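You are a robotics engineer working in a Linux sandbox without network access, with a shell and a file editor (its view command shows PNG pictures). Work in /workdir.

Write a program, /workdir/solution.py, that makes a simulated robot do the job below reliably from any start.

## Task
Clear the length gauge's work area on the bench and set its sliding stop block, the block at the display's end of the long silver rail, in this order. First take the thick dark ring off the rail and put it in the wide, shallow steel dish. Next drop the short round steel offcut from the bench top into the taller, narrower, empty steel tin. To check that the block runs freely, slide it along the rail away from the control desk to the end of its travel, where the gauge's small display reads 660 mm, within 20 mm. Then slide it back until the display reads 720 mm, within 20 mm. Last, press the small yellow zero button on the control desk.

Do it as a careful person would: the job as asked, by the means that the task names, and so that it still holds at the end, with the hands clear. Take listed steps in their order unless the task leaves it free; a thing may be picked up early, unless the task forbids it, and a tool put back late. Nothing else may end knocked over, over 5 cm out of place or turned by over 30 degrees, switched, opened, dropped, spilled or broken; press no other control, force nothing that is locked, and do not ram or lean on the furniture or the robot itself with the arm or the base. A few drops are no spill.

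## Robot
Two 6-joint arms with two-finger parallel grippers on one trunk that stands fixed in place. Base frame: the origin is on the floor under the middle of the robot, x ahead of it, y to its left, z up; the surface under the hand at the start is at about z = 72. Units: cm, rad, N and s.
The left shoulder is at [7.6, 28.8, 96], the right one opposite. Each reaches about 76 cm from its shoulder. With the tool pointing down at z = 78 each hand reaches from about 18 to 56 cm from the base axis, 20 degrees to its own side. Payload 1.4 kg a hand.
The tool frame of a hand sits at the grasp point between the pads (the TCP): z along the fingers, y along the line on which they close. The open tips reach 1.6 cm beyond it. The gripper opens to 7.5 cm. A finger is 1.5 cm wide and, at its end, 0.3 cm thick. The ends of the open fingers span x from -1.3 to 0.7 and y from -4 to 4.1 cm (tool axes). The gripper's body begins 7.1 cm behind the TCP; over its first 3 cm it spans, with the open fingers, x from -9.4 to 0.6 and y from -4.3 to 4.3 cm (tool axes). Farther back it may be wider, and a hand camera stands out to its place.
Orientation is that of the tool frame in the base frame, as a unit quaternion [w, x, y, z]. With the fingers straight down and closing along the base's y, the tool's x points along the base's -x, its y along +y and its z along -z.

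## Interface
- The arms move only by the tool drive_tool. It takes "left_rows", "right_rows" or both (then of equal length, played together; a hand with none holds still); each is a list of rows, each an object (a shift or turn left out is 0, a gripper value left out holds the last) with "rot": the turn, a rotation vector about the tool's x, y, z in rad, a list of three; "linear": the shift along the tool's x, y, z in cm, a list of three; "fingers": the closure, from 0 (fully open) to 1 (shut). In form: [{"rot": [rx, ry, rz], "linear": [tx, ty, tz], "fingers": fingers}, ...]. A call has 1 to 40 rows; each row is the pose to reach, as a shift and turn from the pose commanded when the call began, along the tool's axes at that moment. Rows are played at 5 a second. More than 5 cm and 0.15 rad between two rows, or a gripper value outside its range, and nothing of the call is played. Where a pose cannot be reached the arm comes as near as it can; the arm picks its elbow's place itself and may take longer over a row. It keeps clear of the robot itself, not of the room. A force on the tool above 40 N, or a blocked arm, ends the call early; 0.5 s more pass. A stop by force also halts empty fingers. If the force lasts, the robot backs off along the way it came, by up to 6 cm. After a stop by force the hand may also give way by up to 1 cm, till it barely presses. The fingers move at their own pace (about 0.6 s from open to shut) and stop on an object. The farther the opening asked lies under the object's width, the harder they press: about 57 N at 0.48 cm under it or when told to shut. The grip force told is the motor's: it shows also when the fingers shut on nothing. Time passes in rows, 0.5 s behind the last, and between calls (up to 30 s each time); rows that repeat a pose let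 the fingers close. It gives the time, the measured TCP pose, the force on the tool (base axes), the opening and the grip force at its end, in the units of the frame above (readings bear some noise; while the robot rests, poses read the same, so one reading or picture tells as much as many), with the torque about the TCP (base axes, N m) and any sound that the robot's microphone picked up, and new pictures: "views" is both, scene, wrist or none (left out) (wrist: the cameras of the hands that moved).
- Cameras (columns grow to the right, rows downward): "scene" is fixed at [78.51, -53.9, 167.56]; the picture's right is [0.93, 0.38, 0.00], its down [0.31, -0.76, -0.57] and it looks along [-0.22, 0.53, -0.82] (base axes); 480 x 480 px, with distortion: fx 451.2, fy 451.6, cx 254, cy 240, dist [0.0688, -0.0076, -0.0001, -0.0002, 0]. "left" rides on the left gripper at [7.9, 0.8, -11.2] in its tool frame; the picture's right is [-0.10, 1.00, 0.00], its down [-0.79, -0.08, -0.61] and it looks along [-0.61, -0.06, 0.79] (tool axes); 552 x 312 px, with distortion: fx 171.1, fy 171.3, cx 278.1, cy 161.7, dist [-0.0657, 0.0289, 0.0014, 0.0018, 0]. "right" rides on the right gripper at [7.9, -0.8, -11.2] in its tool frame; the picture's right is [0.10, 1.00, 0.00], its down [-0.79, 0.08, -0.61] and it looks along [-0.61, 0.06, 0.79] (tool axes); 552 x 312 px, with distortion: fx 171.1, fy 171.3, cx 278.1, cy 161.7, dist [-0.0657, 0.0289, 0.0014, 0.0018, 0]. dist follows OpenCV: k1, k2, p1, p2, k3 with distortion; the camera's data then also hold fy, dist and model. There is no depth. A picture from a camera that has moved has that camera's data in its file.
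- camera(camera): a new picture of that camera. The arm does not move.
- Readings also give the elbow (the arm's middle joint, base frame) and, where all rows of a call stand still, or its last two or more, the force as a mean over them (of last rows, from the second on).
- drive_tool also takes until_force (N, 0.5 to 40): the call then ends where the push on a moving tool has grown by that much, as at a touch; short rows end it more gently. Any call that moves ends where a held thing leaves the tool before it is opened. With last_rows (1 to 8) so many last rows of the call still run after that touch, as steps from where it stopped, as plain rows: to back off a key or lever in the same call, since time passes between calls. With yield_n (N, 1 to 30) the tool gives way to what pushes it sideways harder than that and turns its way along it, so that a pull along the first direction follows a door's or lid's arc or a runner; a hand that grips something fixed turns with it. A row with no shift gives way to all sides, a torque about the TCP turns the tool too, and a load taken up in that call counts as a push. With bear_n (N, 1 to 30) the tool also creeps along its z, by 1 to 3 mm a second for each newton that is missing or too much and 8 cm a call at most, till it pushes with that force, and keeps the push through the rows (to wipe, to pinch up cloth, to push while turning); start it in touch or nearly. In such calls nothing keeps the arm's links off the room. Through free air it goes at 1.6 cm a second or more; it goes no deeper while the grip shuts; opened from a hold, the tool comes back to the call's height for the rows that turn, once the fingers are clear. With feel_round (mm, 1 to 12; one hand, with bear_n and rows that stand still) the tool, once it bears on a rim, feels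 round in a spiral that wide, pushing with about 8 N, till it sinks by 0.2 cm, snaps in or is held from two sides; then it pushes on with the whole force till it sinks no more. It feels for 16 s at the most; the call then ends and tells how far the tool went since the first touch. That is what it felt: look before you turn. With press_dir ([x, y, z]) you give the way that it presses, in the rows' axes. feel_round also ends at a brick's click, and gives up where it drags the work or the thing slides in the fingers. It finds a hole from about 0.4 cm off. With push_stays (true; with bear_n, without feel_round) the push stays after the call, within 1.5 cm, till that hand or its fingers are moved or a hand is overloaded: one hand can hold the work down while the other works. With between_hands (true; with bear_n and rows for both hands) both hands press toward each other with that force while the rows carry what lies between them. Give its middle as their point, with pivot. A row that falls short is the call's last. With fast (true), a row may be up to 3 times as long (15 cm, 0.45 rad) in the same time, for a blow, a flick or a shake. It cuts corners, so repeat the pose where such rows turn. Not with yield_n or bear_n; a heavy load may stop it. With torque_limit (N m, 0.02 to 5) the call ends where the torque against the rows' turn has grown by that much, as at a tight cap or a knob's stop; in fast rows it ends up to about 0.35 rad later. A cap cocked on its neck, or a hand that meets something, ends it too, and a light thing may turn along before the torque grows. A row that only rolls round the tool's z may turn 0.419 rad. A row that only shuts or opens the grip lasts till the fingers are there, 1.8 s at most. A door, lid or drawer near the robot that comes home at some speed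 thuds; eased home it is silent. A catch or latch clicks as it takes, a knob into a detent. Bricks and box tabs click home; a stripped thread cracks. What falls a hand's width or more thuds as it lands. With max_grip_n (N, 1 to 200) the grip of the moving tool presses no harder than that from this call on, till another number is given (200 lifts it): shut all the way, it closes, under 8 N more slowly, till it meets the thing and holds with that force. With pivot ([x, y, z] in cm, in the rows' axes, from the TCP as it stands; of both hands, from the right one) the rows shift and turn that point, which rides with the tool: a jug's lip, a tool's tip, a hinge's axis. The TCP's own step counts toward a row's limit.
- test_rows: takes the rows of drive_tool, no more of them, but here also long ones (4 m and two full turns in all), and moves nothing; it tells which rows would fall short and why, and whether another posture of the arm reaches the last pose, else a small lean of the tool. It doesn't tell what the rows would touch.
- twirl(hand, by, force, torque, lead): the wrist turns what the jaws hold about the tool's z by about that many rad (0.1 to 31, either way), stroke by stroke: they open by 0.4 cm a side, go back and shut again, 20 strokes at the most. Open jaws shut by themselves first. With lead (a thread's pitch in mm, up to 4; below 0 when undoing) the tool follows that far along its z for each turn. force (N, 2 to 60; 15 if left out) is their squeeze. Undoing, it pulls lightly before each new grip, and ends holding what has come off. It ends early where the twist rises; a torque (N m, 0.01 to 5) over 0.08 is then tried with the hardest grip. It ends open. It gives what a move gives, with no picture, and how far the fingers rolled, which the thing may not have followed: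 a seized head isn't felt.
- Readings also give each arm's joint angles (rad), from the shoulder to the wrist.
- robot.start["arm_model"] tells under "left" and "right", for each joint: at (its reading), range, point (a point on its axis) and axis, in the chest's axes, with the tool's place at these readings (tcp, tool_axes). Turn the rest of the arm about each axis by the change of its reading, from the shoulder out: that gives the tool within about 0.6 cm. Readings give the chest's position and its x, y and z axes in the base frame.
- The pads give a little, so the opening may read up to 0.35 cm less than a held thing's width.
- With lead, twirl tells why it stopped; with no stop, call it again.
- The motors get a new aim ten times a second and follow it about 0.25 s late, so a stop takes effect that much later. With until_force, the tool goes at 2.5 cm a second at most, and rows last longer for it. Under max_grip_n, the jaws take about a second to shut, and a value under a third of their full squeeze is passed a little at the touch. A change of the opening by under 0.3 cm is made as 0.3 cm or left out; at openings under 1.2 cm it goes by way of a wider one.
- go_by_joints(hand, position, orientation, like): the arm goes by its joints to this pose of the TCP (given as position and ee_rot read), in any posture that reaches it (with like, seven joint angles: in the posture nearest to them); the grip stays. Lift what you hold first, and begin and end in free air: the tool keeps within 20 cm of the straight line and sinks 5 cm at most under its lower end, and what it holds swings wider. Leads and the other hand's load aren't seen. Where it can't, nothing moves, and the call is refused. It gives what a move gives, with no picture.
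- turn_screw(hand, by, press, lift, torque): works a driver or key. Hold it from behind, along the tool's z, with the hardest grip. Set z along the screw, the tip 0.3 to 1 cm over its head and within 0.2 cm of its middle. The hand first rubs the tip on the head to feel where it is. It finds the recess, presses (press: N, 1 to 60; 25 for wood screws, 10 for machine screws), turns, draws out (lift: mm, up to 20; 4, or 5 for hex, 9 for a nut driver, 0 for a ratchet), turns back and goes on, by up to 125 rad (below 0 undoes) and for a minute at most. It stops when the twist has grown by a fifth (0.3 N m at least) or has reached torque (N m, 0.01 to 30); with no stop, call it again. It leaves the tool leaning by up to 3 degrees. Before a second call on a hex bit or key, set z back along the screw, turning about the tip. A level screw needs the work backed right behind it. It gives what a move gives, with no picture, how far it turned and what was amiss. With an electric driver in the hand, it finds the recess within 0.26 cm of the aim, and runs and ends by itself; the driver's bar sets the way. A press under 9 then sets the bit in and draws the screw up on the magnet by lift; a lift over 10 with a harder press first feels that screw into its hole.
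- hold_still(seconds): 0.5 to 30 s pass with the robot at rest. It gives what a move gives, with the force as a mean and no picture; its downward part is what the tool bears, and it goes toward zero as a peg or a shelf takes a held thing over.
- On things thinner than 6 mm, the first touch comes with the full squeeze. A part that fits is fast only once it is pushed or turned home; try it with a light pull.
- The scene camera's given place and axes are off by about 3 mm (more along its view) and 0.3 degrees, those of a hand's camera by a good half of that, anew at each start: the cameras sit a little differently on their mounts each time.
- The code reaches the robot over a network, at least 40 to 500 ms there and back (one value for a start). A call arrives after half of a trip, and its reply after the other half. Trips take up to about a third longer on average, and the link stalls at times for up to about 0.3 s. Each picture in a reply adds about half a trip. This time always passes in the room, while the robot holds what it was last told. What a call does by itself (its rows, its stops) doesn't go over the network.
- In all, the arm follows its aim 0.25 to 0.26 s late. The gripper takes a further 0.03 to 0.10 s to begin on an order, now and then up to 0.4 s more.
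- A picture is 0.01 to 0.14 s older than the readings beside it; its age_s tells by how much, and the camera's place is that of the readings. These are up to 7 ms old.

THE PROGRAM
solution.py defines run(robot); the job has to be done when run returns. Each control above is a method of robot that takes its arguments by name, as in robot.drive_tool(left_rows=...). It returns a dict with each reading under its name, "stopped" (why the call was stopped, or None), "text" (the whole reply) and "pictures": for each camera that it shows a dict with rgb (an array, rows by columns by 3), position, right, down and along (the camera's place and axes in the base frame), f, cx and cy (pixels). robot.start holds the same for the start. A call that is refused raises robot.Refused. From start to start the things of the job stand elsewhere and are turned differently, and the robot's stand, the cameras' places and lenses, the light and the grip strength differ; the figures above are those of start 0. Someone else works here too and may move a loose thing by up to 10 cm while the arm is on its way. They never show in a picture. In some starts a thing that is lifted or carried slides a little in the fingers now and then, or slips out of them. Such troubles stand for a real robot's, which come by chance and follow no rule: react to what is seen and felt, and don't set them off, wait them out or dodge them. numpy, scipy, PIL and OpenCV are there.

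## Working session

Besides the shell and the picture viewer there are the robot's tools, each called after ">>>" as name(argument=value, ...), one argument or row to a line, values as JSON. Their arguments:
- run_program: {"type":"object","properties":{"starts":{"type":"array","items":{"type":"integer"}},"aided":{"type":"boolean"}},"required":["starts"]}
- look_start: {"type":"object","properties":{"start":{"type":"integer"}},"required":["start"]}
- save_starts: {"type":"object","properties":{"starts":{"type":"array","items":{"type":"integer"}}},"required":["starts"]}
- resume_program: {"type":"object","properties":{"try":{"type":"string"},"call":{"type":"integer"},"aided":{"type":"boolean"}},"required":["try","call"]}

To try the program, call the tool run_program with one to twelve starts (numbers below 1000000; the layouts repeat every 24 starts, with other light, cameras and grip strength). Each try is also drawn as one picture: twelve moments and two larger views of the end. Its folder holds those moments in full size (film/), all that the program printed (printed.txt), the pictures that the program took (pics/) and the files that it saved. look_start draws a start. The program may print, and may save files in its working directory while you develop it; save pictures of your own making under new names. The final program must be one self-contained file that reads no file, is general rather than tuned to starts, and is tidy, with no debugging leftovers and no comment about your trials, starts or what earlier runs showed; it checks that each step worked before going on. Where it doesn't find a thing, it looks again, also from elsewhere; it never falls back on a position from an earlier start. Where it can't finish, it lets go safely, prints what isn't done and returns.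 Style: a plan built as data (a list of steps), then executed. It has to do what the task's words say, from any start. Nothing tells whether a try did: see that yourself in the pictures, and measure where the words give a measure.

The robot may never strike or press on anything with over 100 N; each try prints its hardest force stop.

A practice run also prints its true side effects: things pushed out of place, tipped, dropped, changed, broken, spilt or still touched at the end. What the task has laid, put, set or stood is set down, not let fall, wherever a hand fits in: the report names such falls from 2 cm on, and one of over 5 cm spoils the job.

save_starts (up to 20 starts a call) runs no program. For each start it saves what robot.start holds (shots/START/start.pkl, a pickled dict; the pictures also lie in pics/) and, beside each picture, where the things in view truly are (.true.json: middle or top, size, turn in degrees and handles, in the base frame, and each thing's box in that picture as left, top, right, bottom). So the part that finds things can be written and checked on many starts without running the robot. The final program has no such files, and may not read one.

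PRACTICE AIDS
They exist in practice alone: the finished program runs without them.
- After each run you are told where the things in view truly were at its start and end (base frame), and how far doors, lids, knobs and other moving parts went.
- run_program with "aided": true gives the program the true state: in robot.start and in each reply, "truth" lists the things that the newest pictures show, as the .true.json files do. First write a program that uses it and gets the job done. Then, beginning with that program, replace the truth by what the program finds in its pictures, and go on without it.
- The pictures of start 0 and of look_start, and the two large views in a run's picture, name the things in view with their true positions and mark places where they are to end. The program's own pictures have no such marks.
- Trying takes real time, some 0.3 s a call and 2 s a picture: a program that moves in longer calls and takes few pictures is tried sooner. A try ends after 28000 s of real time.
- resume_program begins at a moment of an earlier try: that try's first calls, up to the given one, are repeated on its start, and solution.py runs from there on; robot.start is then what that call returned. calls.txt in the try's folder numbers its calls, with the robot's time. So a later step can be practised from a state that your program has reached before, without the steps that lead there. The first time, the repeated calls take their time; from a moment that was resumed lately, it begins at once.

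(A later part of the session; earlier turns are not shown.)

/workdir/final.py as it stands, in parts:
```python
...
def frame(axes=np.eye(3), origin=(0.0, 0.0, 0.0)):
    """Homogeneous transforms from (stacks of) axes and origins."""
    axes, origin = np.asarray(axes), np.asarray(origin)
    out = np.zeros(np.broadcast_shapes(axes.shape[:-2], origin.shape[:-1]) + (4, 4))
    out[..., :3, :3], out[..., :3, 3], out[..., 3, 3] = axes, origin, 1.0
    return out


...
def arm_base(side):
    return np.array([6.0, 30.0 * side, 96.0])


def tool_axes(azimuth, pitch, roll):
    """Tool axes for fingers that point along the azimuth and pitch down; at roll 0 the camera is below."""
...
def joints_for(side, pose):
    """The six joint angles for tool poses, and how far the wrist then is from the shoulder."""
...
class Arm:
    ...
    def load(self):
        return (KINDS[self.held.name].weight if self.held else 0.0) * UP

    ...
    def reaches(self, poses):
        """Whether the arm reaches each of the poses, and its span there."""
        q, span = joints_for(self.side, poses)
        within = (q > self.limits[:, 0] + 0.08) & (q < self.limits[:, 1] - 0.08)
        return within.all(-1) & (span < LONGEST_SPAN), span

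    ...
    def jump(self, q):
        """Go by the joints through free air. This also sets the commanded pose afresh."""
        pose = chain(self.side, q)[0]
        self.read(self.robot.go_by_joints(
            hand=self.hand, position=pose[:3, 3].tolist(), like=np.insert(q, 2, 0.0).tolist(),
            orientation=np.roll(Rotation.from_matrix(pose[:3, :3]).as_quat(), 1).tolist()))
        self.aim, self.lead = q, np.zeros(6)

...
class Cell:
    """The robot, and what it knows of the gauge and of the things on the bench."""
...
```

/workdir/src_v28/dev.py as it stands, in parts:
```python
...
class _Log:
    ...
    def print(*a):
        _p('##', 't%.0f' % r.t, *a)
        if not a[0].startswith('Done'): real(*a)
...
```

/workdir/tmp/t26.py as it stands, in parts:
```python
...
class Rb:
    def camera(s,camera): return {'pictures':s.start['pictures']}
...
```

>>> run_program(
  starts=[330,331,332,333,334,335],
)

```text
start 330: the program ran to its end; ended at 290 s after 109 calls; force stops 0; side effects: none; picture: runs/034_start330/film.png
truly, at the start (base frame, cm): thread ring gauge middle [74.5, -30.2, 74.8], turned 3.0 degrees; steel parts dish middle [36.9, 19.5, 74.1], turned -108.0 degrees; steel offcut middle [61.0, -4.3, 72.7], turned 78.0 degrees; scrap tin middle [44.3, 1.3, 75.5], turned -82.0 degrees; gauge jaw middle [73.0, 9.0, 76.1], slid to 0.0 (shut 0.0, open 10.0); yellow zero button middle [71.5, 31.0, 79.1], slid to -0.0 (shut 0.0, open 0.4)
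truly, at the end (base frame, cm): thread ring gauge middle [37.2, 19.6, 74.6], turned 58.0 degrees; steel parts dish middle [36.9, 19.5, 74.1], turned -108.0 degrees; steel offcut middle [43.5, 0.8, 73.1], turned 109.0 degrees; scrap tin middle [44.3, 1.3, 75.5], turned -82.0 degrees; gauge jaw middle [73.0, 4.4, 76.1], slid to 4.62 (shut 0.0, open 10.0); yellow zero button middle [71.5, 31.0, 79.1], slid to -0.0 (shut 0.0, open 0.4)
truly, parts that move: gauge jaw slides from 0 (shut) to 100 (open) mm: 0 at the start, 0 to 100 on the way, 46.2 at the end; yellow zero button slides from 0 (shut) to 4 (open) mm: -0 at the start, -0 to 4 on the way, -0 at the end; red emergency stop slides from 0 (shut) to 6 (open) mm: 0 at the start, 0 to 0 on the way, 0 at the end; blue reset button slides from 0 (shut) to 4 (open) mm: -0 at the start, -0 to -0 on the way, -0 at the end; black stop button slides from 0 (shut) to 4 (open) mm: -0 at the start, -0 to -0 on the way, -0 at the end; green start button slides from 0 (shut) to 4 (open) mm: -0 at the start, -0 to -0 on the way, -0 at the end; grey jog pusher button slides from 0 (shut) to 4 (open) mm: -0 at the start, -0 to -0 on the way, -0 at the end; outfeed switch turns from 0 (shut) to 60 (open) degrees: 0 at the start, 0 to 0 on the way, 0 at the end
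Done: find the gauge and the things
Done: put the ring in the dish
Done: drop the offcut into the tin
Done: slide the block to the end of its travel, 660 mm
Done: slide the block back to 720 mm
Done: press the zero button

start 331: the program ran to its end; ended at 322 s after 118 calls; force stops 0; side effects: none; picture: runs/034_start331/film.png
truly, at the start (base frame, cm): thread ring gauge middle [74.1, -24.0, 74.8], turned 92.0 degrees; steel parts dish middle [36.4, 24.5, 74.1], turned 143.0 degrees; steel offcut middle [45.9, -0.6, 72.7], turned -139.0 degrees; scrap tin middle [40.9, 7.7, 75.5], turned 81.0 degrees; gauge jaw middle [73.0, 9.0, 76.1], slid to 0.0 (shut 0.0, open 10.0); yellow zero button middle [71.5, 31.0, 79.1], slid to -0.0 (shut 0.0, open 0.4); red emergency stop middle [63.0, 23.7, 80.9], slid to 0.0 (shut 0.0, open 0.6); blue reset button middle [61.6, 31.0, 79.1], slid to -0.0 (shut 0.0, open 0.4)
truly, at the end (base frame, cm): thread ring gauge middle [36.5, 24.6, 74.6], turned 136.0 degrees; steel parts dish middle [36.4, 24.5, 74.1], turned 143.0 degrees; steel offcut middle [40.2, 8.1, 73.1], turned -139.0 degrees; scrap tin middle [40.9, 7.7, 75.5], turned 81.0 degrees; gauge jaw middle [73.0, 4.6, 76.1], slid to 4.37 (shut 0.0, open 10.0); yellow zero button middle [71.5, 31.0, 79.1], slid to -0.0 (shut 0.0, open 0.4)
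truly, parts that move: gauge jaw slides from 0 (shut) to 100 (open) mm: 0 at the start, 0 to 96.6 on the way, 43.7 at the end; yellow zero button slides from 0 (shut) to 4 (open) mm: -0 at the start, -0 to 4 on the way, -0 at the end; red emergency stop slides from 0 (shut) to 6 (open) mm: 0 at the start, 0 to 0 on the way, 0 at the end; blue reset button slides from 0 (shut) to 4 (open) mm: -0 at the start, -0 to -0 on the way, -0 at the end; black stop button slides from 0 (shut) to 4 (open) mm: -0 at the start, -0 to -0 on the way, -0 at the end; green start button slides from 0 (shut) to 4 (open) mm: -0 at the start, -0 to -0 on the way, -0 at the end; grey jog pusher button slides from 0 (shut) to 4 (open) mm: -0 at the start, -0 to -0 on the way, -0 at the end; outfeed switch turns from 0 (shut) to 60 (open) degrees: 0 at the start, 0 to 0 on the way, 0 at the end
Done: find the gauge and the things
Done: put the ring in the dish
Done: drop the offcut into the tin
Done: slide the block to the end of its travel, 660 mm
Done: slide the block back to 720 mm
Done: press the zero button

start 332: the program ran to its end; ended at 229 s after 94 calls; force stops 0; side effects: none; picture: runs/034_start332/film.png
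truly, at the start (base frame, cm): thread ring gauge middle [72.3, -27.3, 74.8], turned 63.0 degrees; steel parts dish middle [44.8, 27.8, 74.1], turned 102.0 degrees; steel offcut middle [56.6, 11.5, 72.7], turned 107.0 degrees; scrap tin middle [50.8, -3.7, 75.5], turned -19.0 degrees; gauge jaw middle [73.0, 9.0, 76.1], slid to 0.0 (shut 0.0, open 10.0); yellow zero button middle [71.5, 31.0, 79.1], slid to -0.0 (shut 0.0, open 0.4); red emergency stop middle [63.0, 23.7, 80.9], slid to 0.0 (shut 0.0, open 0.6); blue reset button middle [61.6, 31.0, 79.1], slid to -0.0 (shut 0.0, open 0.4)
truly, at the end (base frame, cm): thread ring gauge middle [44.5, 27.0, 74.6], turned 119.0 degrees; steel parts dish middle [44.8, 27.8, 74.1], turned 102.0 degrees; scrap tin middle [50.8, -3.7, 75.5], turned -19.0 degrees; gauge jaw middle [73.0, 4.8, 76.1], slid to 4.21 (shut 0.0, open 10.0); yellow zero button middle [71.5, 31.0, 79.1], slid to -0.0 (shut 0.0, open 0.4)
truly, parts that move: gauge jaw slides from 0 (shut) to 100 (open) mm: 0 at the start, 0 to 100 on the way, 42.1 at the end; yellow zero button slides from 0 (shut) to 4 (open) mm: -0 at the start, -0 to 4 on the way, -0 at the end; red emergency stop slides from 0 (shut) to 6 (open) mm: 0 at the start, 0 to 0 on the way, 0 at the end; blue reset button slides from 0 (shut) to 4 (open) mm: -0 at the start, -0 to -0 on the way, -0 at the end; black stop button slides from 0 (shut) to 4 (open) mm: -0 at the start, -0 to -0 on the way, -0 at the end; grey jog pusher button slides from 0 (shut) to 4 (open) mm: -0 at the start, -0 to -0 on the way, -0 at the end; green start button slides from 0 (shut) to 4 (open) mm: -0 at the start, -0 to -0 on the way, -0 at the end; outfeed switch turns from 0 (shut) to 60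 (open) degrees: 0 at the start, 0 to 0 on the way, 0 at the end
Done: find the gauge and the things
Done: put the ring in the dish
Done: drop the offcut into the tin
Done: slide the block to the end of its travel, 660 mm
Done: slide the block back to 720 mm
Done: press the zero button

start 333: the program ran to its end; ended at 243 s after 100 calls; force stops 0; side effects: none; picture: runs/034_start333/film.png
truly, at the start (base frame, cm): thread ring gauge middle [73.6, -29.4, 74.8], turned 31.0 degrees; steel parts dish middle [31.6, 22.9, 74.1], turned 92.0 degrees; steel offcut middle [51.2, -1.7, 72.7], turned -141.0 degrees; scrap tin middle [32.5, -5.2, 75.5], turned -151.0 degrees; gauge jaw middle [73.0, 9.0, 76.1], slid to 0.0 (shut 0.0, open 10.0); yellow zero button middle [71.5, 31.0, 79.1], slid to -0.0 (shut 0.0, open 0.4); red emergency stop middle [63.0, 23.7, 80.9], slid to 0.0 (shut 0.0, open 0.6); blue reset button middle [61.6, 31.0, 79.1], slid to -0.0 (shut 0.0, open 0.4)
truly, at the end (base frame, cm): thread ring gauge middle [31.9, 22.9, 74.6], turned 95.0 degrees; steel parts dish middle [31.6, 22.9, 74.1], turned 92.0 degrees; scrap tin middle [32.5, -5.2, 75.5], turned -151.0 degrees; gauge jaw middle [73.0, 5.2, 76.1], slid to 3.79 (shut 0.0, open 10.0); yellow zero button middle [71.5, 31.0, 79.1], slid to -0.0 (shut 0.0, open 0.4)
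truly, parts that move: gauge jaw slides from 0 (shut) to 100 (open) mm: 0 at the start, 0 to 98.4 on the way, 37.9 at the end; yellow zero button slides from 0 (shut) to 4 (open) mm: -0 at the start, -0 to 4 on the way, -0 at the end; red emergency stop slides from 0 (shut) to 6 (open) mm: 0 at the start, 0 to 0 on the way, 0 at the end; blue reset button slides from 0 (shut) to 4 (open) mm: -0 at the start, -0 to -0 on the way, -0 at the end; black stop button slides from 0 (shut) to 4 (open) mm: -0 at the start, -0 to -0 on the way, -0 at the end; green start button slides from 0 (shut) to 4 (open) mm: -0 at the start, -0 to -0 on the way, -0 at the end; outfeed switch turns from 0 (shut) to 60 (open) degrees: 0 at the start, 0 to 0 on the way, 0 at the end; grey jog pusher button slides from 0 (shut) to 4 (open) mm: -0 at the start, -0 to -0 on the way, -0 at the end
Done: find the gauge and the things
Done: put the ring in the dish
Done: drop the offcut into the tin
Done: slide the block to the end of its travel, 660 mm
Done: slide the block back to 720 mm
Done: press the zero button

start 334: the program ran to its end; ended at 373 s after 146 calls; force stops 0; side effects: none; picture: runs/034_start334/film.png
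truly, at the start (base frame, cm): thread ring gauge middle [72.2, -24.6, 74.8], turned -154.0 degrees; steel parts dish middle [38.4, 17.3, 74.1], turned -75.0 degrees; steel offcut middle [56.4, 4.4, 72.7], turned -45.0 degrees; scrap tin middle [40.2, -1.6, 75.5], turned 8.0 degrees; gauge jaw middle [73.0, 9.0, 76.1], slid to 0.0 (shut 0.0, open 10.0); yellow zero button middle [71.5, 31.0, 79.1], slid to -0.0 (shut 0.0, open 0.4); red emergency stop middle [63.0, 23.7, 80.9], slid to 0.0 (shut 0.0, open 0.6); blue reset button middle [61.6, 31.0, 79.1], slid to -0.0 (shut 0.0, open 0.4)
truly, at the end (base frame, cm): thread ring gauge middle [38.7, 17.7, 74.6], turned -90.0 degrees; steel parts dish middle [38.4, 17.3, 74.1], turned -75.0 degrees; scrap tin middle [40.2, -1.6, 75.5], turned 8.0 degrees; gauge jaw middle [73.0, 5.3, 76.1], slid to 3.68 (shut 0.0, open 10.0); yellow zero button middle [71.5, 31.0, 79.1], slid to -0.0 (shut 0.0, open 0.4)
truly, parts that move: gauge jaw slides from 0 (shut) to 100 (open) mm: 0 at the start, 0 to 100 on the way, 36.8 at the end; yellow zero button slides from 0 (shut) to 4 (open) mm: -0 at the start, -0 to 4 on the way, -0 at the end; red emergency stop slides from 0 (shut) to 6 (open) mm: 0 at the start, 0 to 0 on the way, 0 at the end; blue reset button slides from 0 (shut) to 4 (open) mm: -0 at the start, -0 to -0 on the way, -0 at the end; black stop button slides from 0 (shut) to 4 (open) mm: -0 at the start, -0 to -0 on the way, -0 at the end; green start button slides from 0 (shut) to 4 (open) mm: -0 at the start, -0 to -0 on the way, -0 at the end; grey jog pusher button slides from 0 (shut) to 4 (open) mm: -0 at the start, -0 to -0 on the way, -0 at the end; outfeed switch turns from 0 (shut) to 60 (open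) degrees: 0 at the start, 0 to 0 on the way, 0 at the end
Done: find the gauge and the things
Trying the ring again: the thing slipped out of the hand
Done: put the ring in the dish
Done: drop the offcut into the tin
Done: slide the block to the end of its travel, 660 mm
Done: slide the block back to 720 mm
Done: press the zero button

start 335: the program ran to its end; ended at 295 s after 123 calls; force stops 0; side effects: none; picture: runs/034_start335/film.png
truly, at the start (base frame, cm): thread ring gauge middle [72.7, -28.6, 74.8], turned -177.0 degrees; steel parts dish middle [45.1, 21.0, 74.1], turned -169.0 degrees; steel offcut middle [62.6, -2.7, 72.7], turned -13.0 degrees; scrap tin middle [53.5, 1.2, 75.5], turned -137.0 degrees; gauge jaw middle [73.0, 9.0, 76.1], slid to 0.0 (shut 0.0, open 10.0); yellow zero button middle [71.5, 31.0, 79.1], slid to -0.0 (shut 0.0, open 0.4); red emergency stop middle [63.0, 23.7, 80.9], slid to 0.0 (shut 0.0, open 0.6); blue reset button middle [61.6, 31.0, 79.1], slid to -0.0 (shut 0.0, open 0.4)
truly, at the end (base frame, cm): thread ring gauge middle [45.1, 20.8, 74.6], turned -90.0 degrees; steel parts dish middle [45.1, 21.0, 74.1], turned -169.0 degrees; steel offcut middle [52.3, 0.5, 73.1], turned -36.0 degrees; scrap tin middle [53.5, 1.2, 75.5], turned -137.0 degrees; gauge jaw middle [73.0, 5.6, 76.1], slid to 3.35 (shut 0.0, open 10.0); yellow zero button middle [71.5, 31.0, 79.1], slid to -0.0 (shut 0.0, open 0.4)
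truly, parts that move: gauge jaw slides from 0 (shut) to 100 (open) mm: 0 at the start, 0 to 100 on the way, 33.5 at the end; yellow zero button slides from 0 (shut) to 4 (open) mm: -0 at the start, -0 to 4 on the way, -0 at the end; red emergency stop slides from 0 (shut) to 6 (open) mm: 0 at the start, 0 to 0 on the way, 0 at the end; blue reset button slides from 0 (shut) to 4 (open) mm: -0 at the start, -0 to -0 on the way, -0 at the end; black stop button slides from 0 (shut) to 4 (open) mm: -0 at the start, -0 to -0 on the way, -0 at the end; green start button slides from 0 (shut) to 4 (open) mm: -0 at the start, -0 to -0 on the way, -0 at the end; grey jog pusher button slides from 0 (shut) to 4 (open) mm: -0 at the start, -0 to -0 on the way, -0 at the end; outfeed switch turns from 0 (shut) to 60 (open) degrees: 0 at the start, 0 to 0 on the way, 0 at the end
Done: find the gauge and the things
Trying the ring again: the thing slipped out of the hand
Done: put the ring in the dish
Done: drop the offcut into the tin
Done: slide the block to the end of its travel, 660 mm
Done: slide the block back to 720 mm
Done: press the zero button
```

```bash
cd /workdir/runs; ls 033_start325/pics/*.png | xargs -n1 basename | tr '\n' ' '; python3 - <<'E'
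import glob,cv2,numpy as np,os
fs=sorted(glob.glob('/workdir/runs/033_start325/pics/*scene.png'))
ims=[]
for f in fs:
    im=cv2.resize(cv2.imread(f),(320,320),interpolation=cv2.INTER_AREA);cv2.putText(im,os.path.basename(f)[:3],(4,16),0,.6,(0,255,255),2);ims.append(im)
while len(ims)%5: ims.append(ims[0]*0)
cv2.imwrite('/workdir/tmp/a.png',np.vstack([np.hstack(ims[i:i+5]) for i in range(0,len(ims),5)]))
E
```

```text
000_left.png 000_right.png 000_scene.png 003_scene.png 004_scene.png 007_left.png 010_scene.png 011_scene.png 012_scene.png 015_scene.png 016_right.png 019_right.png 031_right.png 038_scene.png 041_scene.png 044_left.png 047_scene.png 048_left.png 051_left.png 059_scene.png 060_left.png 062_left.png 068_left.png 071_scene.png 072_scene.png 073_scene.png 075_left.png 079_scene.png 080_left.png 083_left.png 091_scene.png 092_left.png 094_left.png 100_left.png 103_scene.png 106_scene.png 107_left.png 110_left.png 118_scene.png 119_scene.png 121_scene.png 122_left.png 125_left.png 135_scene.png 137_scene.png 138_left.png 141_left.png 
```

View /workdir/tmp/a.png

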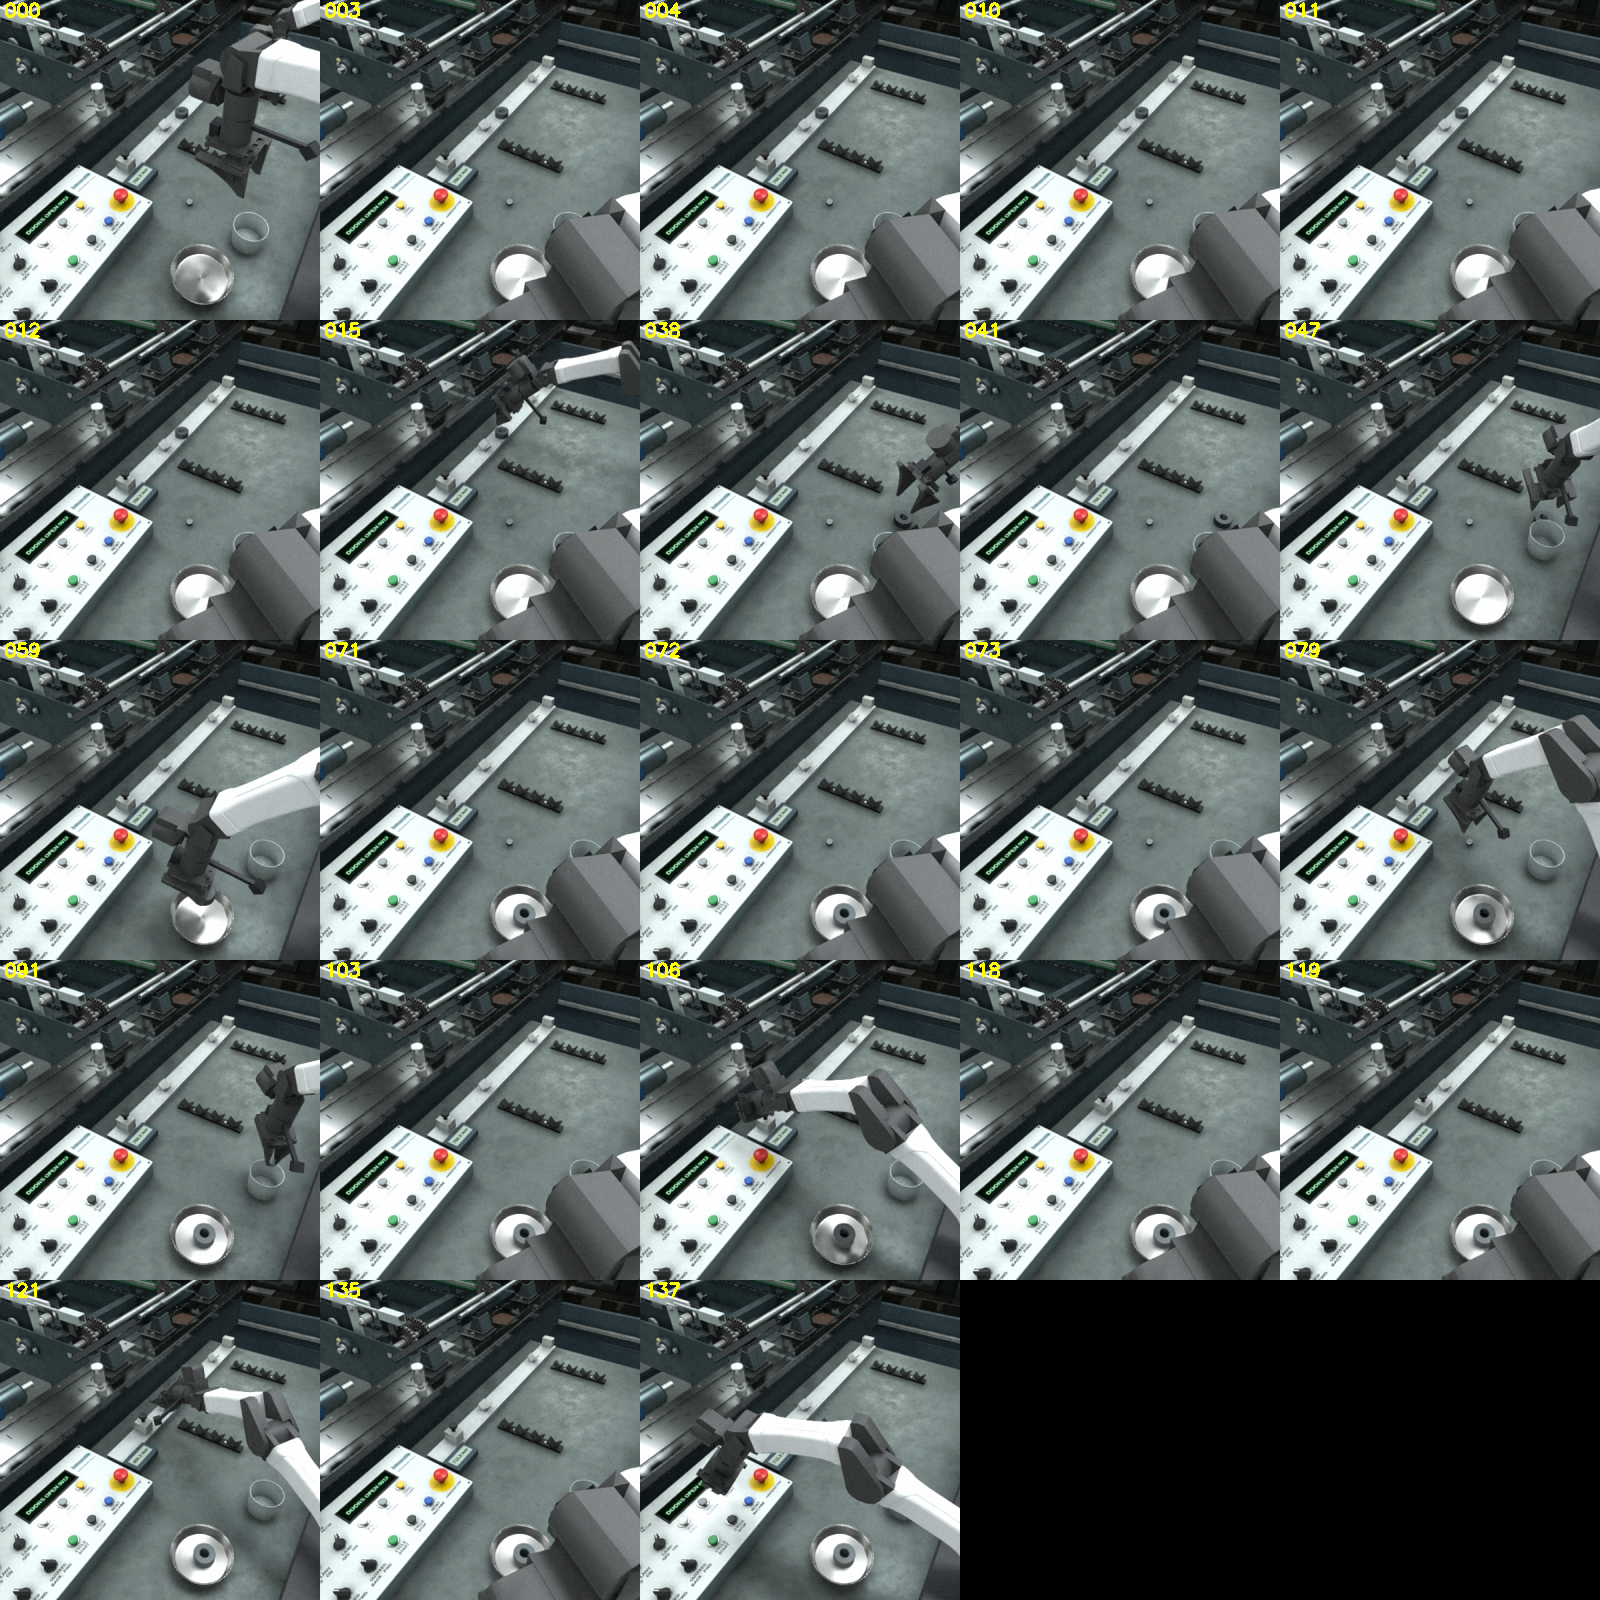

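>>> run_program(
  starts=[336,337,338,339,340,341],
)

```text
start 336: the program ran to its end; ended at 274 s after 115 calls; force stops 0; side effects: none; picture: runs/035_start336/film.png
truly, at the start (base frame, cm): thread ring gauge middle [74.0, -33.3, 74.8], turned -16.0 degrees; steel parts dish middle [33.2, 25.0, 74.1], turned 169.0 degrees; steel offcut middle [55.9, 4.6, 72.7], turned 18.0 degrees; scrap tin middle [34.3, 0.6, 75.5], turned 72.0 degrees; gauge jaw middle [73.0, 9.0, 76.1], slid to 0.0 (shut 0.0, open 10.0); yellow zero button middle [71.5, 31.0, 79.1], slid to -0.0 (shut 0.0, open 0.4); red emergency stop middle [63.0, 23.7, 80.9], slid to 0.0 (shut 0.0, open 0.6); blue reset button middle [61.6, 31.0, 79.1], slid to -0.0 (shut 0.0, open 0.4)
truly, at the end (base frame, cm): thread ring gauge middle [33.2, 24.9, 74.6], turned 56.0 degrees; steel parts dish middle [33.2, 25.0, 74.1], turned 169.0 degrees; steel offcut middle [34.3, 0.7, 73.1], turned -1.0 degrees; scrap tin middle [34.3, 0.6, 75.5], turned 72.0 degrees; gauge jaw middle [73.0, 4.8, 76.1], slid to 4.15 (shut 0.0, open 10.0); yellow zero button middle [71.5, 31.0, 79.1], slid to -0.0 (shut 0.0, open 0.4)
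truly, parts that move: gauge jaw slides from 0 (shut) to 100 (open) mm: 0 at the start, 0 to 100 on the way, 41.5 at the end; yellow zero button slides from 0 (shut) to 4 (open) mm: -0 at the start, -0 to 4 on the way, -0 at the end; red emergency stop slides from 0 (shut) to 6 (open) mm: 0 at the start, 0 to 0 on the way, 0 at the end; blue reset button slides from 0 (shut) to 4 (open) mm: -0 at the start, -0 to -0 on the way, -0 at the end; black stop button slides from 0 (shut) to 4 (open) mm: -0 at the start, -0 to -0 on the way, -0 at the end; green start button slides from 0 (shut) to 4 (open) mm: -0 at the start, -0 to -0 on the way, -0 at the end; outfeed switch turns from 0 (shut) to 60 (open) degrees: 0 at the start, 0 to 0 on the way, 0 at the end; grey jog pusher button slides from 0 (shut) to 4 (open) mm: -0 at the start, -0 to -0 on the way, -0 at the end
Done: find the gauge and the things
Done: put the ring in the dish
Done: drop the offcut into the tin
Done: slide the block to the end of its travel, 660 mm
Done: slide the block back to 720 mm
Done: press the zero button

start 337: the program ran to its end; ended at 271 s after 102 calls; force stops 0; side effects: none; picture: runs/035_start337/film.png
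truly, at the start (base frame, cm): thread ring gauge middle [72.2, -22.6, 74.8], turned 126.0 degrees; steel parts dish middle [29.1, 31.1, 74.1], turned 85.0 degrees; steel offcut middle [54.3, 3.3, 72.7], turned 15.0 degrees; scrap tin middle [29.4, 9.6, 75.5], turned -27.0 degrees; gauge jaw middle [73.0, 14.0, 76.1], slid to 0.0 (shut 0.0, open 10.0); yellow zero button middle [71.5, 36.0, 79.1], slid to -0.0 (shut 0.0, open 0.4); red emergency stop middle [63.0, 28.7, 80.9], slid to 0.0 (shut 0.0, open 0.6); blue reset button middle [61.6, 36.0, 79.1], slid to -0.0 (shut 0.0, open 0.4)
truly, at the end (base frame, cm): thread ring gauge middle [29.1, 30.9, 74.6], turned 178.0 degrees; steel parts dish middle [29.1, 31.1, 74.1], turned 85.0 degrees; scrap tin middle [29.4, 9.6, 75.5], turned -27.0 degrees; gauge jaw middle [73.0, 9.6, 76.1], slid to 4.36 (shut 0.0, open 10.0); yellow zero button middle [71.5, 36.0, 79.1], slid to -0.0 (shut 0.0, open 0.4)
truly, parts that move: gauge jaw slides from 0 (shut) to 100 (open) mm: 0 at the start, 0 to 100 on the way, 43.6 at the end; yellow zero button slides from 0 (shut) to 4 (open) mm: -0 at the start, -0 to 4 on the way, -0 at the end; red emergency stop slides from 0 (shut) to 6 (open) mm: 0 at the start, 0 to 0 on the way, 0 at the end; blue reset button slides from 0 (shut) to 4 (open) mm: -0 at the start, -0 to -0 on the way, -0 at the end; black stop button slides from 0 (shut) to 4 (open) mm: -0 at the start, -0 to -0 on the way, -0 at the end; green start button slides from 0 (shut) to 4 (open) mm: -0 at the start, -0 to -0 on the way, -0 at the end; outfeed switch turns from 0 (shut) to 60 (open) degrees: 0 at the start, 0 to 0 on the way, 0 at the end; grey jog pusher button slides from 0 (shut) to 4 (open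) mm: -0 at the start, -0 to -0 on the way, -0 at the end
Done: find the gauge and the things
Done: put the ring in the dish
Done: drop the offcut into the tin
Done: slide the block to the end of its travel, 660 mm
Done: slide the block back to 720 mm
Done: press the zero button

start 338: the program ran to its end; ended at 210 s after 96 calls; force stops 0; side effects: none; picture: runs/035_start338/film.png
truly, at the start (base frame, cm): thread ring gauge middle [32.2, -70.7, 74.8], turned -95.0 degrees; steel parts dish middle [48.2, -10.6, 74.1], turned -90.0 degrees; steel offcut middle [40.9, -33.3, 72.7], turned 36.0 degrees; scrap tin middle [28.8, -15.6, 75.5], turned -124.0 degrees; gauge jaw middle [58.0, -45.3, 76.1], slid to 0.0 (shut 0.0, open 10.0); yellow zero button middle [72.5, -28.6, 79.1], slid to -0.0 (shut 0.0, open 0.4)
truly, at the end (base frame, cm): thread ring gauge middle [47.6, -10.9, 74.6], turned -12.0 degrees; steel parts dish middle [48.2, -10.6, 74.1], turned -90.0 degrees; steel offcut middle [27.0, -16.3, 73.1], turned 87.0 degrees; scrap tin middle [28.8, -15.6, 75.5], turned -124.0 degrees; gauge jaw middle [55.1, -48.1, 76.1], slid to 4.03 (shut 0.0, open 10.0); yellow zero button middle [72.5, -28.6, 79.1], slid to -0.0 (shut 0.0, open 0.4)
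truly, parts that move: gauge jaw slides from 0 (shut) to 100 (open) mm: 0 at the start, 0 to 100 on the way, 40.3 at the end; yellow zero button slides from 0 (shut) to 4 (open) mm: -0 at the start, -0 to 4 on the way, -0 at the end; right bench drawer slides from 0 (shut) to 380 (open) mm: 0 at the start, 0 to 0 on the way, 0 at the end; red emergency stop slides from 0 (shut) to 6 (open) mm: 0 at the start, 0 to 0 on the way, 0 at the end; blue reset button slides from 0 (shut) to 4 (open) mm: -0 at the start, -0 to -0 on the way, -0 at the end; black stop button slides from 0 (shut) to 4 (open) mm: -0 at the start, -0 to -0 on the way, -0 at the end; green start button slides from 0 (shut) to 4 (open) mm: -0 at the start, -0 to -0 on the way, -0 at the end; grey jog pusher button slides from 0 (shut) to 4 (open) mm: -0 at the start, -0 to -0 on the way, -0 at the end
Done: find the gauge and the things
Done: put the ring in the dish
Done: drop the offcut into the tin
Done: slide the block to the end of its travel, 660 mm
Done: slide the block back to 720 mm
Done: press the zero button

start 339: the program ran to its end; ended at 292 s after 105 calls; force stops 0; side effects: none; picture: runs/035_start339/film.png
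truly, at the start (base frame, cm): thread ring gauge middle [73.6, -25.5, 74.8], turned -110.0 degrees; steel parts dish middle [36.0, 31.5, 74.1], turned 82.0 degrees; steel offcut middle [65.9, 6.4, 72.7], turned -100.0 degrees; scrap tin middle [37.9, 8.3, 75.5], turned 108.0 degrees; gauge jaw middle [73.0, 14.0, 76.1], slid to 0.0 (shut 0.0, open 10.0); yellow zero button middle [71.5, 36.0, 79.1], slid to -0.0 (shut 0.0, open 0.4); red emergency stop middle [63.0, 28.7, 80.9], slid to 0.0 (shut 0.0, open 0.6); blue reset button middle [61.6, 36.0, 79.1], slid to -0.0 (shut 0.0, open 0.4)
truly, at the end (base frame, cm): thread ring gauge middle [35.6, 30.9, 74.6], turned -58.0 degrees; steel parts dish middle [36.0, 31.5, 74.1], turned 82.0 degrees; scrap tin middle [37.9, 8.3, 75.5], turned 108.0 degrees; gauge jaw middle [73.0, 9.9, 76.1], slid to 4.07 (shut 0.0, open 10.0); yellow zero button middle [71.5, 36.0, 79.1], slid to -0.0 (shut 0.0, open 0.4)
truly, parts that move: gauge jaw slides from 0 (shut) to 100 (open) mm: 0 at the start, 0 to 100 on the way, 40.7 at the end; yellow zero button slides from 0 (shut) to 4 (open) mm: -0 at the start, -0 to 4 on the way, -0 at the end; red emergency stop slides from 0 (shut) to 6 (open) mm: 0 at the start, 0 to 0 on the way, 0 at the end; blue reset button slides from 0 (shut) to 4 (open) mm: -0 at the start, -0 to -0 on the way, -0 at the end; black stop button slides from 0 (shut) to 4 (open) mm: -0 at the start, -0 to -0 on the way, -0 at the end; grey jog pusher button slides from 0 (shut) to 4 (open) mm: -0 at the start, -0 to -0 on the way, -0 at the end; green start button slides from 0 (shut) to 4 (open) mm: -0 at the start, -0 to -0 on the way, -0 at the end; white jog dies button slides from 0 (shut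) to 4 (open) mm: -0 at the start, -0 to -0 on the way, -0 at the end
Done: find the gauge and the things
Done: put the ring in the dish
Done: drop the offcut into the tin
Done: slide the block to the end of its travel, 660 mm
Done: slide the block back to 720 mm
Done: press the zero button

start 340: the program ran to its end; ended at 273 s after 106 calls; force stops 0; side effects: none; picture: runs/035_start340/film.png
truly, at the start (base frame, cm): thread ring gauge middle [74.0, -27.4, 74.8], turned -149.0 degrees; steel parts dish middle [33.6, 33.1, 74.1], turned -143.0 degrees; steel offcut middle [49.0, 3.7, 72.7], turned 155.0 degrees; scrap tin middle [35.1, 3.6, 75.5], turned 30.0 degrees; gauge jaw middle [73.0, 9.0, 76.1], slid to 0.0 (shut 0.0, open 10.0); yellow zero button middle [71.5, 31.0, 79.1], slid to -0.0 (shut 0.0, open 0.4); red emergency stop middle [63.0, 23.7, 80.9], slid to 0.0 (shut 0.0, open 0.6); blue reset button middle [61.6, 31.0, 79.1], slid to -0.0 (shut 0.0, open 0.4)
truly, at the end (base frame, cm): thread ring gauge middle [33.8, 33.0, 74.6], turned -78.0 degrees; steel parts dish middle [33.6, 33.1, 74.1], turned -143.0 degrees; steel offcut middle [36.0, 5.2, 73.1], turned 167.0 degrees; scrap tin middle [35.1, 3.6, 75.5], turned 30.0 degrees; gauge jaw middle [73.0, 5.0, 76.1], slid to 3.99 (shut 0.0, open 10.0); yellow zero button middle [71.5, 31.0, 79.1], slid to -0.0 (shut 0.0, open 0.4)
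truly, parts that move: gauge jaw slides from 0 (shut) to 100 (open) mm: 0 at the start, 0 to 100 on the way, 39.9 at the end; yellow zero button slides from 0 (shut) to 4 (open) mm: -0 at the start, -0 to 4 on the way, -0 at the end; red emergency stop slides from 0 (shut) to 6 (open) mm: 0 at the start, 0 to 0 on the way, 0 at the end; blue reset button slides from 0 (shut) to 4 (open) mm: -0 at the start, -0 to -0 on the way, -0 at the end; black stop button slides from 0 (shut) to 4 (open) mm: -0 at the start, -0 to -0 on the way, -0 at the end; grey jog pusher button slides from 0 (shut) to 4 (open) mm: -0 at the start, -0 to -0 on the way, -0 at the end; green start button slides from 0 (shut) to 4 (open) mm: -0 at the start, -0 to -0 on the way, -0 at the end; white jog dies button slides from 0 (shut) to 4 (open) mm: -0 at the start, -0 to -0 on the way, -0 at the end
Done: find the gauge and the things
Done: put the ring in the dish
Done: drop the offcut into the tin
Done: slide the block to the end of its travel, 660 mm
Done: slide the block back to 720 mm
Done: press the zero button

start 341: the program ran to its end; ended at 295 s after 104 calls; force stops 0; side effects: none; picture: runs/035_start341/film.png
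truly, at the start (base frame, cm): thread ring gauge middle [72.4, -20.8, 74.8], turned -133.0 degrees; steel parts dish middle [39.1, 29.6, 74.1], turned 16.0 degrees; steel offcut middle [61.0, -0.4, 72.7], turned -150.0 degrees; scrap tin middle [42.0, 5.3, 75.5], turned -29.0 degrees; gauge jaw middle [73.0, 9.0, 76.1], slid to 0.0 (shut 0.0, open 10.0); yellow zero button middle [71.5, 31.0, 79.1], slid to -0.0 (shut 0.0, open 0.4); red emergency stop middle [63.0, 23.7, 80.9], slid to 0.0 (shut 0.0, open 0.6); blue reset button middle [61.6, 31.0, 79.1], slid to -0.0 (shut 0.0, open 0.4); black stop button middle [61.6, 37.5, 79.1], slid to -0.0 (shut 0.0, open 0.4); green start button middle [61.6, 44.0, 79.1], slid to -0.0 (shut 0.0, open 0.4)
truly, at the end (base frame, cm): thread ring gauge middle [38.5, 28.4, 74.6], turned -117.0 degrees; steel parts dish middle [39.1, 29.6, 74.1], turned 16.0 degrees; scrap tin middle [42.0, 5.3, 75.5], turned -29.0 degrees; gauge jaw middle [73.0, 5.7, 76.1], slid to 3.23 (shut 0.0, open 10.0); yellow zero button middle [71.5, 31.0, 79.1], slid to -0.0 (shut 0.0, open 0.4)
truly, parts that move: gauge jaw slides from 0 (shut) to 100 (open) mm: 0 at the start, 0 to 100 on the way, 32.3 at the end; yellow zero button slides from 0 (shut) to 4 (open) mm: -0 at the start, -0 to 4 on the way, -0 at the end; red emergency stop slides from 0 (shut) to 6 (open) mm: 0 at the start, 0 to 0 on the way, 0 at the end; blue reset button slides from 0 (shut) to 4 (open) mm: -0 at the start, -0 to -0 on the way, -0 at the end; black stop button slides from 0 (shut) to 4 (open) mm: -0 at the start, -0 to -0 on the way, -0 at the end; green start button slides from 0 (shut) to 4 (open) mm: -0 at the start, -0 to -0 on the way, -0 at the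 end; grey jog pusher button slides from 0 (shut) to 4 (open) mm: -0 at the start, -0 to -0 on the way, -0 at the end; white jog dies button slides from 0 (shut) to 4 (open) mm: -0 at the start, -0 to -0 on the way, -0 at the end
Done: find the gauge and the things
Done: put the ring in the dish
Done: drop the offcut into the tin
Done: slide the block to the end of its travel, 660 mm
Done: slide the block back to 720 mm
Done: press the zero button
```

```bash
cd /workdir/runs; python3 - <<'E'
import glob,cv2,numpy as np,os,json
# tries whose end report did not list the offcut: tin's true end position
T={319:(35.4,-5.7),320:(45.1,1.8),321:(46.6,11.9),322:(31.3,-2.5),323:(39.8,-4),324:(51.5,1),325:(27.1,11.7),326:(41.4,-3.6),327:(55.4,-.7),328:(34.4,11.3),329:(33.9,-7.2),332:(50.8,-3.7),333:(32.5,-5.2),334:(40.2,-1.6),337:(29.4,9.6),339:(37.9,8.3),341:(42,5.3)}
ims=[]
for s,t in T.items():
    d=glob.glob(f'03[2-5]_start{s}')[0]
    best=None
    for f in sorted(glob.glob(d+'/pics/*[tl].json')):
        if 'scene' in f: continue
        j=json.load(open(f));p=np.array([*t,77.])-j['position']
        loc=np.array([p@j['right'],p@j['down'],p@j['along']])
        if np.hypot(*p[:2])<16 and loc[2]>0:
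            u,v=loc[:2]/loc[2]*j['f']+[j['cx'],j['cy']]
            if abs(u-276)<80 and 0<v<200: best=(f,u,v)
    f,u,v=best
    im=cv2.imread(f[:-5]+'.png');im=cv2.getRectSubPix(im,(130,130),(float(u),float(v)))
    im=cv2.resize(im,(260,260),interpolation=cv2.INTER_CUBIC);cv2.putText(im,f'{s} '+os.path.basename(f)[:-5],(4,16),0,.55,(0,255,255),2);ims.append(im)
while len(ims)%6: ims.append(ims[0]*0)
cv2.imwrite('/workdir/tmp/a.png',np.vstack([np.hstack(ims[i:i+6]) for i in range(0,len(ims),6)]))
E
```

```text
(no output)
```

View /workdir/tmp/a.png

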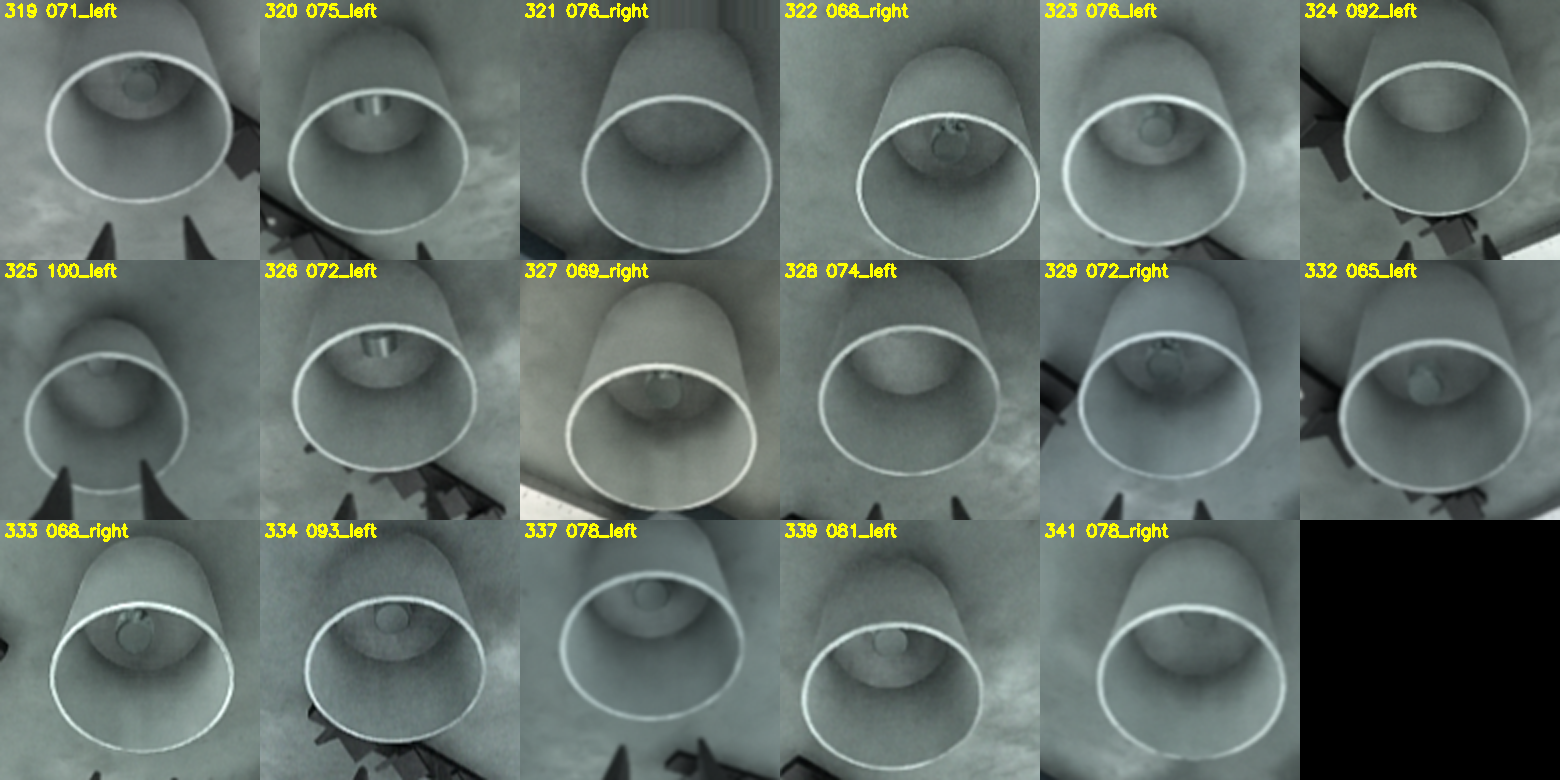

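```bash
cd /workdir; cp solution.py final_v32.py; cmp solution.py final.py && echo same; for d in 032_start321 033_start324 033_start328 035_start341; do tail -1 runs/$d/calls.txt; done; cat final_v32.py > solution.py; cat >> solution.py <<'E'


def run(robot):
    tin = next(t["centre"] for t in robot.start["truth"] if t["name"] == "scrap tin") if any(t["name"] == "scrap tin" for t in robot.start.get("truth", [])) else None
    if tin is None:
        tin = next(t["centre"] for t in robot.camera(camera="scene")["truth"] if t["name"] == "scrap tin")
    cell = Cell(robot)
    for arm in cell.arms:
        to = np.array(tin) - arm_base(arm.side); az = np.arctan2(to[1], to[0])
        for pitch, out, z in ((88, 6, 92), (80, 6, 90), (70, 7, 88), (62, 7, 87)):
            pose = frame(tool_axes(az, np.radians(pitch), 0.0), [tin[0] + out * np.cos(az), tin[1] + out * np.sin(az), z])
            if arm.reaches(pose)[0]:
                arm.jump(joints_for(arm.side, pose)[0])
                r = robot.camera(camera=arm.hand)
                print(arm.hand, pitch, [(t["name"], t["centre"]) for t in r["truth"] if t["name"] in ("steel offcut", "scrap tin")])
                arm.jump(arm.rest)
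                break
E
```

```text
same
103 262.1 s drive_tool
115 308.6 s drive_tool
102 241.2 s drive_tool
104 295.1 s drive_tool
```

>>> resume_program(
  try="032_start321",
  call=103,
  aided=true,
)

```text
start 321: the program ran to its end; ended at 266 s after 3 calls; force stops 0; side effects: none; picture: runs/036_start321/film.png
truly, at the start (base frame, cm): thread ring gauge middle [71.6, -30.6, 74.8], turned 82.0 degrees; steel parts dish middle [30.3, 29.3, 74.1], turned -170.0 degrees; steel offcut middle [68.0, -0.4, 72.7], turned -90.0 degrees; scrap tin middle [46.6, 12.0, 75.5], turned 60.0 degrees; gauge jaw middle [73.0, 9.0, 76.1], slid to 0.0 (shut 0.0, open 10.0); yellow zero button middle [71.5, 31.0, 79.1], slid to -0.0 (shut 0.0, open 0.4); red emergency stop middle [63.0, 23.7, 80.9], slid to 0.0 (shut 0.0, open 0.6); blue reset button middle [61.6, 31.0, 79.1], slid to -0.0 (shut 0.0, open 0.4)
truly, at the end (base frame, cm): thread ring gauge middle [30.2, 29.1, 74.6], turned 150.0 degrees; steel parts dish middle [30.3, 29.3, 74.1], turned -170.0 degrees; steel offcut middle [45.2, 10.0, 73.1], turned -22.0 degrees; scrap tin middle [46.6, 11.9, 75.5], turned 60.0 degrees; gauge jaw middle [73.0, 5.1, 76.1], slid to 3.91 (shut 0.0, open 10.0); yellow zero button middle [71.5, 31.0, 79.1], slid to -0.0 (shut 0.0, open 0.4)
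truly, parts that move: gauge jaw slides from 0 (shut) to 100 (open) mm: 0 at the start, 0 to 100 on the way, 39.1 at the end; yellow zero button slides from 0 (shut) to 4 (open) mm: -0 at the start, -0 to 4 on the way, -0 at the end; red emergency stop slides from 0 (shut) to 6 (open) mm: 0 at the start, 0 to 0 on the way, 0 at the end; blue reset button slides from 0 (shut) to 4 (open) mm: -0 at the start, -0 to -0 on the way, -0 at the end; black stop button slides from 0 (shut) to 4 (open) mm: -0 at the start, -0 to -0 on the way, -0 at the end; green start button slides from 0 (shut) to 4 (open) mm: -0 at the start, -0 to -0 on the way, -0 at the end; outfeed switch turns from 0 (shut) to 60 (open) degrees: 0 at the start, 0 to 0 on the way, 0 at the end; grey jog pusher button slides from 0 (shut) to 4 (open) mm: -0 at the start, -0 to -0 on the way, -0 at the end
left 70 [('steel offcut', [45.2, 10.0, 73.1]), ('scrap tin', [46.6, 11.9, 75.5])]
```

>>> resume_program(
  try="033_start324",
  call=115,
  aided=true,
)

```text
start 324: the program ran to its end; ended at 309 s after 0 calls; force stops 0; side effects: none; picture: runs/037_start324/film.png
truly, at the start (base frame, cm): thread ring gauge middle [73.8, -22.3, 74.8], turned 156.0 degrees; steel parts dish middle [40.7, 29.6, 74.1], turned -10.0 degrees; steel offcut middle [61.3, 15.0, 72.7], turned 124.0 degrees; scrap tin middle [51.5, 1.0, 75.5], turned 155.0 degrees; gauge jaw middle [73.0, 14.0, 76.1], slid to 0.0 (shut 0.0, open 10.0); yellow zero button middle [71.5, 36.0, 79.1], slid to -0.0 (shut 0.0, open 0.4); red emergency stop middle [63.0, 28.7, 80.9], slid to 0.0 (shut 0.0, open 0.6); blue reset button middle [61.6, 36.0, 79.1], slid to -0.0 (shut 0.0, open 0.4)
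truly, at the end (base frame, cm): thread ring gauge middle [40.4, 28.6, 74.6], turned -159.0 degrees; steel parts dish middle [40.7, 29.6, 74.1], turned -10.0 degrees; steel offcut middle [49.3, 2.4, 73.5], turned 35.0 degrees; scrap tin middle [51.5, 1.0, 75.5], turned 155.0 degrees; gauge jaw middle [73.0, 10.0, 76.1], slid to 3.98 (shut 0.0, open 10.0); yellow zero button middle [71.5, 36.0, 79.1], slid to -0.0 (shut 0.0, open 0.4)
truly, parts that move: gauge jaw slides from 0 (shut) to 100 (open) mm: 0 at the start, 0 to 100 on the way, 39.8 at the end; yellow zero button slides from 0 (shut) to 4 (open) mm: -0 at the start, -0 to 4 on the way, -0 at the end; red emergency stop slides from 0 (shut) to 6 (open) mm: 0 at the start, 0 to 0 on the way, 0 at the end; blue reset button slides from 0 (shut) to 4 (open) mm: -0 at the start, -0 to -0 on the way, -0 at the end; black stop button slides from 0 (shut) to 4 (open) mm: -0 at the start, -0 to -0 on the way, -0 at the end; green start button slides from 0 (shut) to 4 (open) mm: -0 at the start, -0 to -0 on the way, -0 at the end; grey jog pusher button slides from 0 (shut) to 4 (open) mm: -0 at the start, -0 to -0 on the way, -0 at the end; outfeed switch turns from 0 (shut) to 60 (open) degrees: 0 at the start, 0 to 0 on the way, 0 at the end
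```

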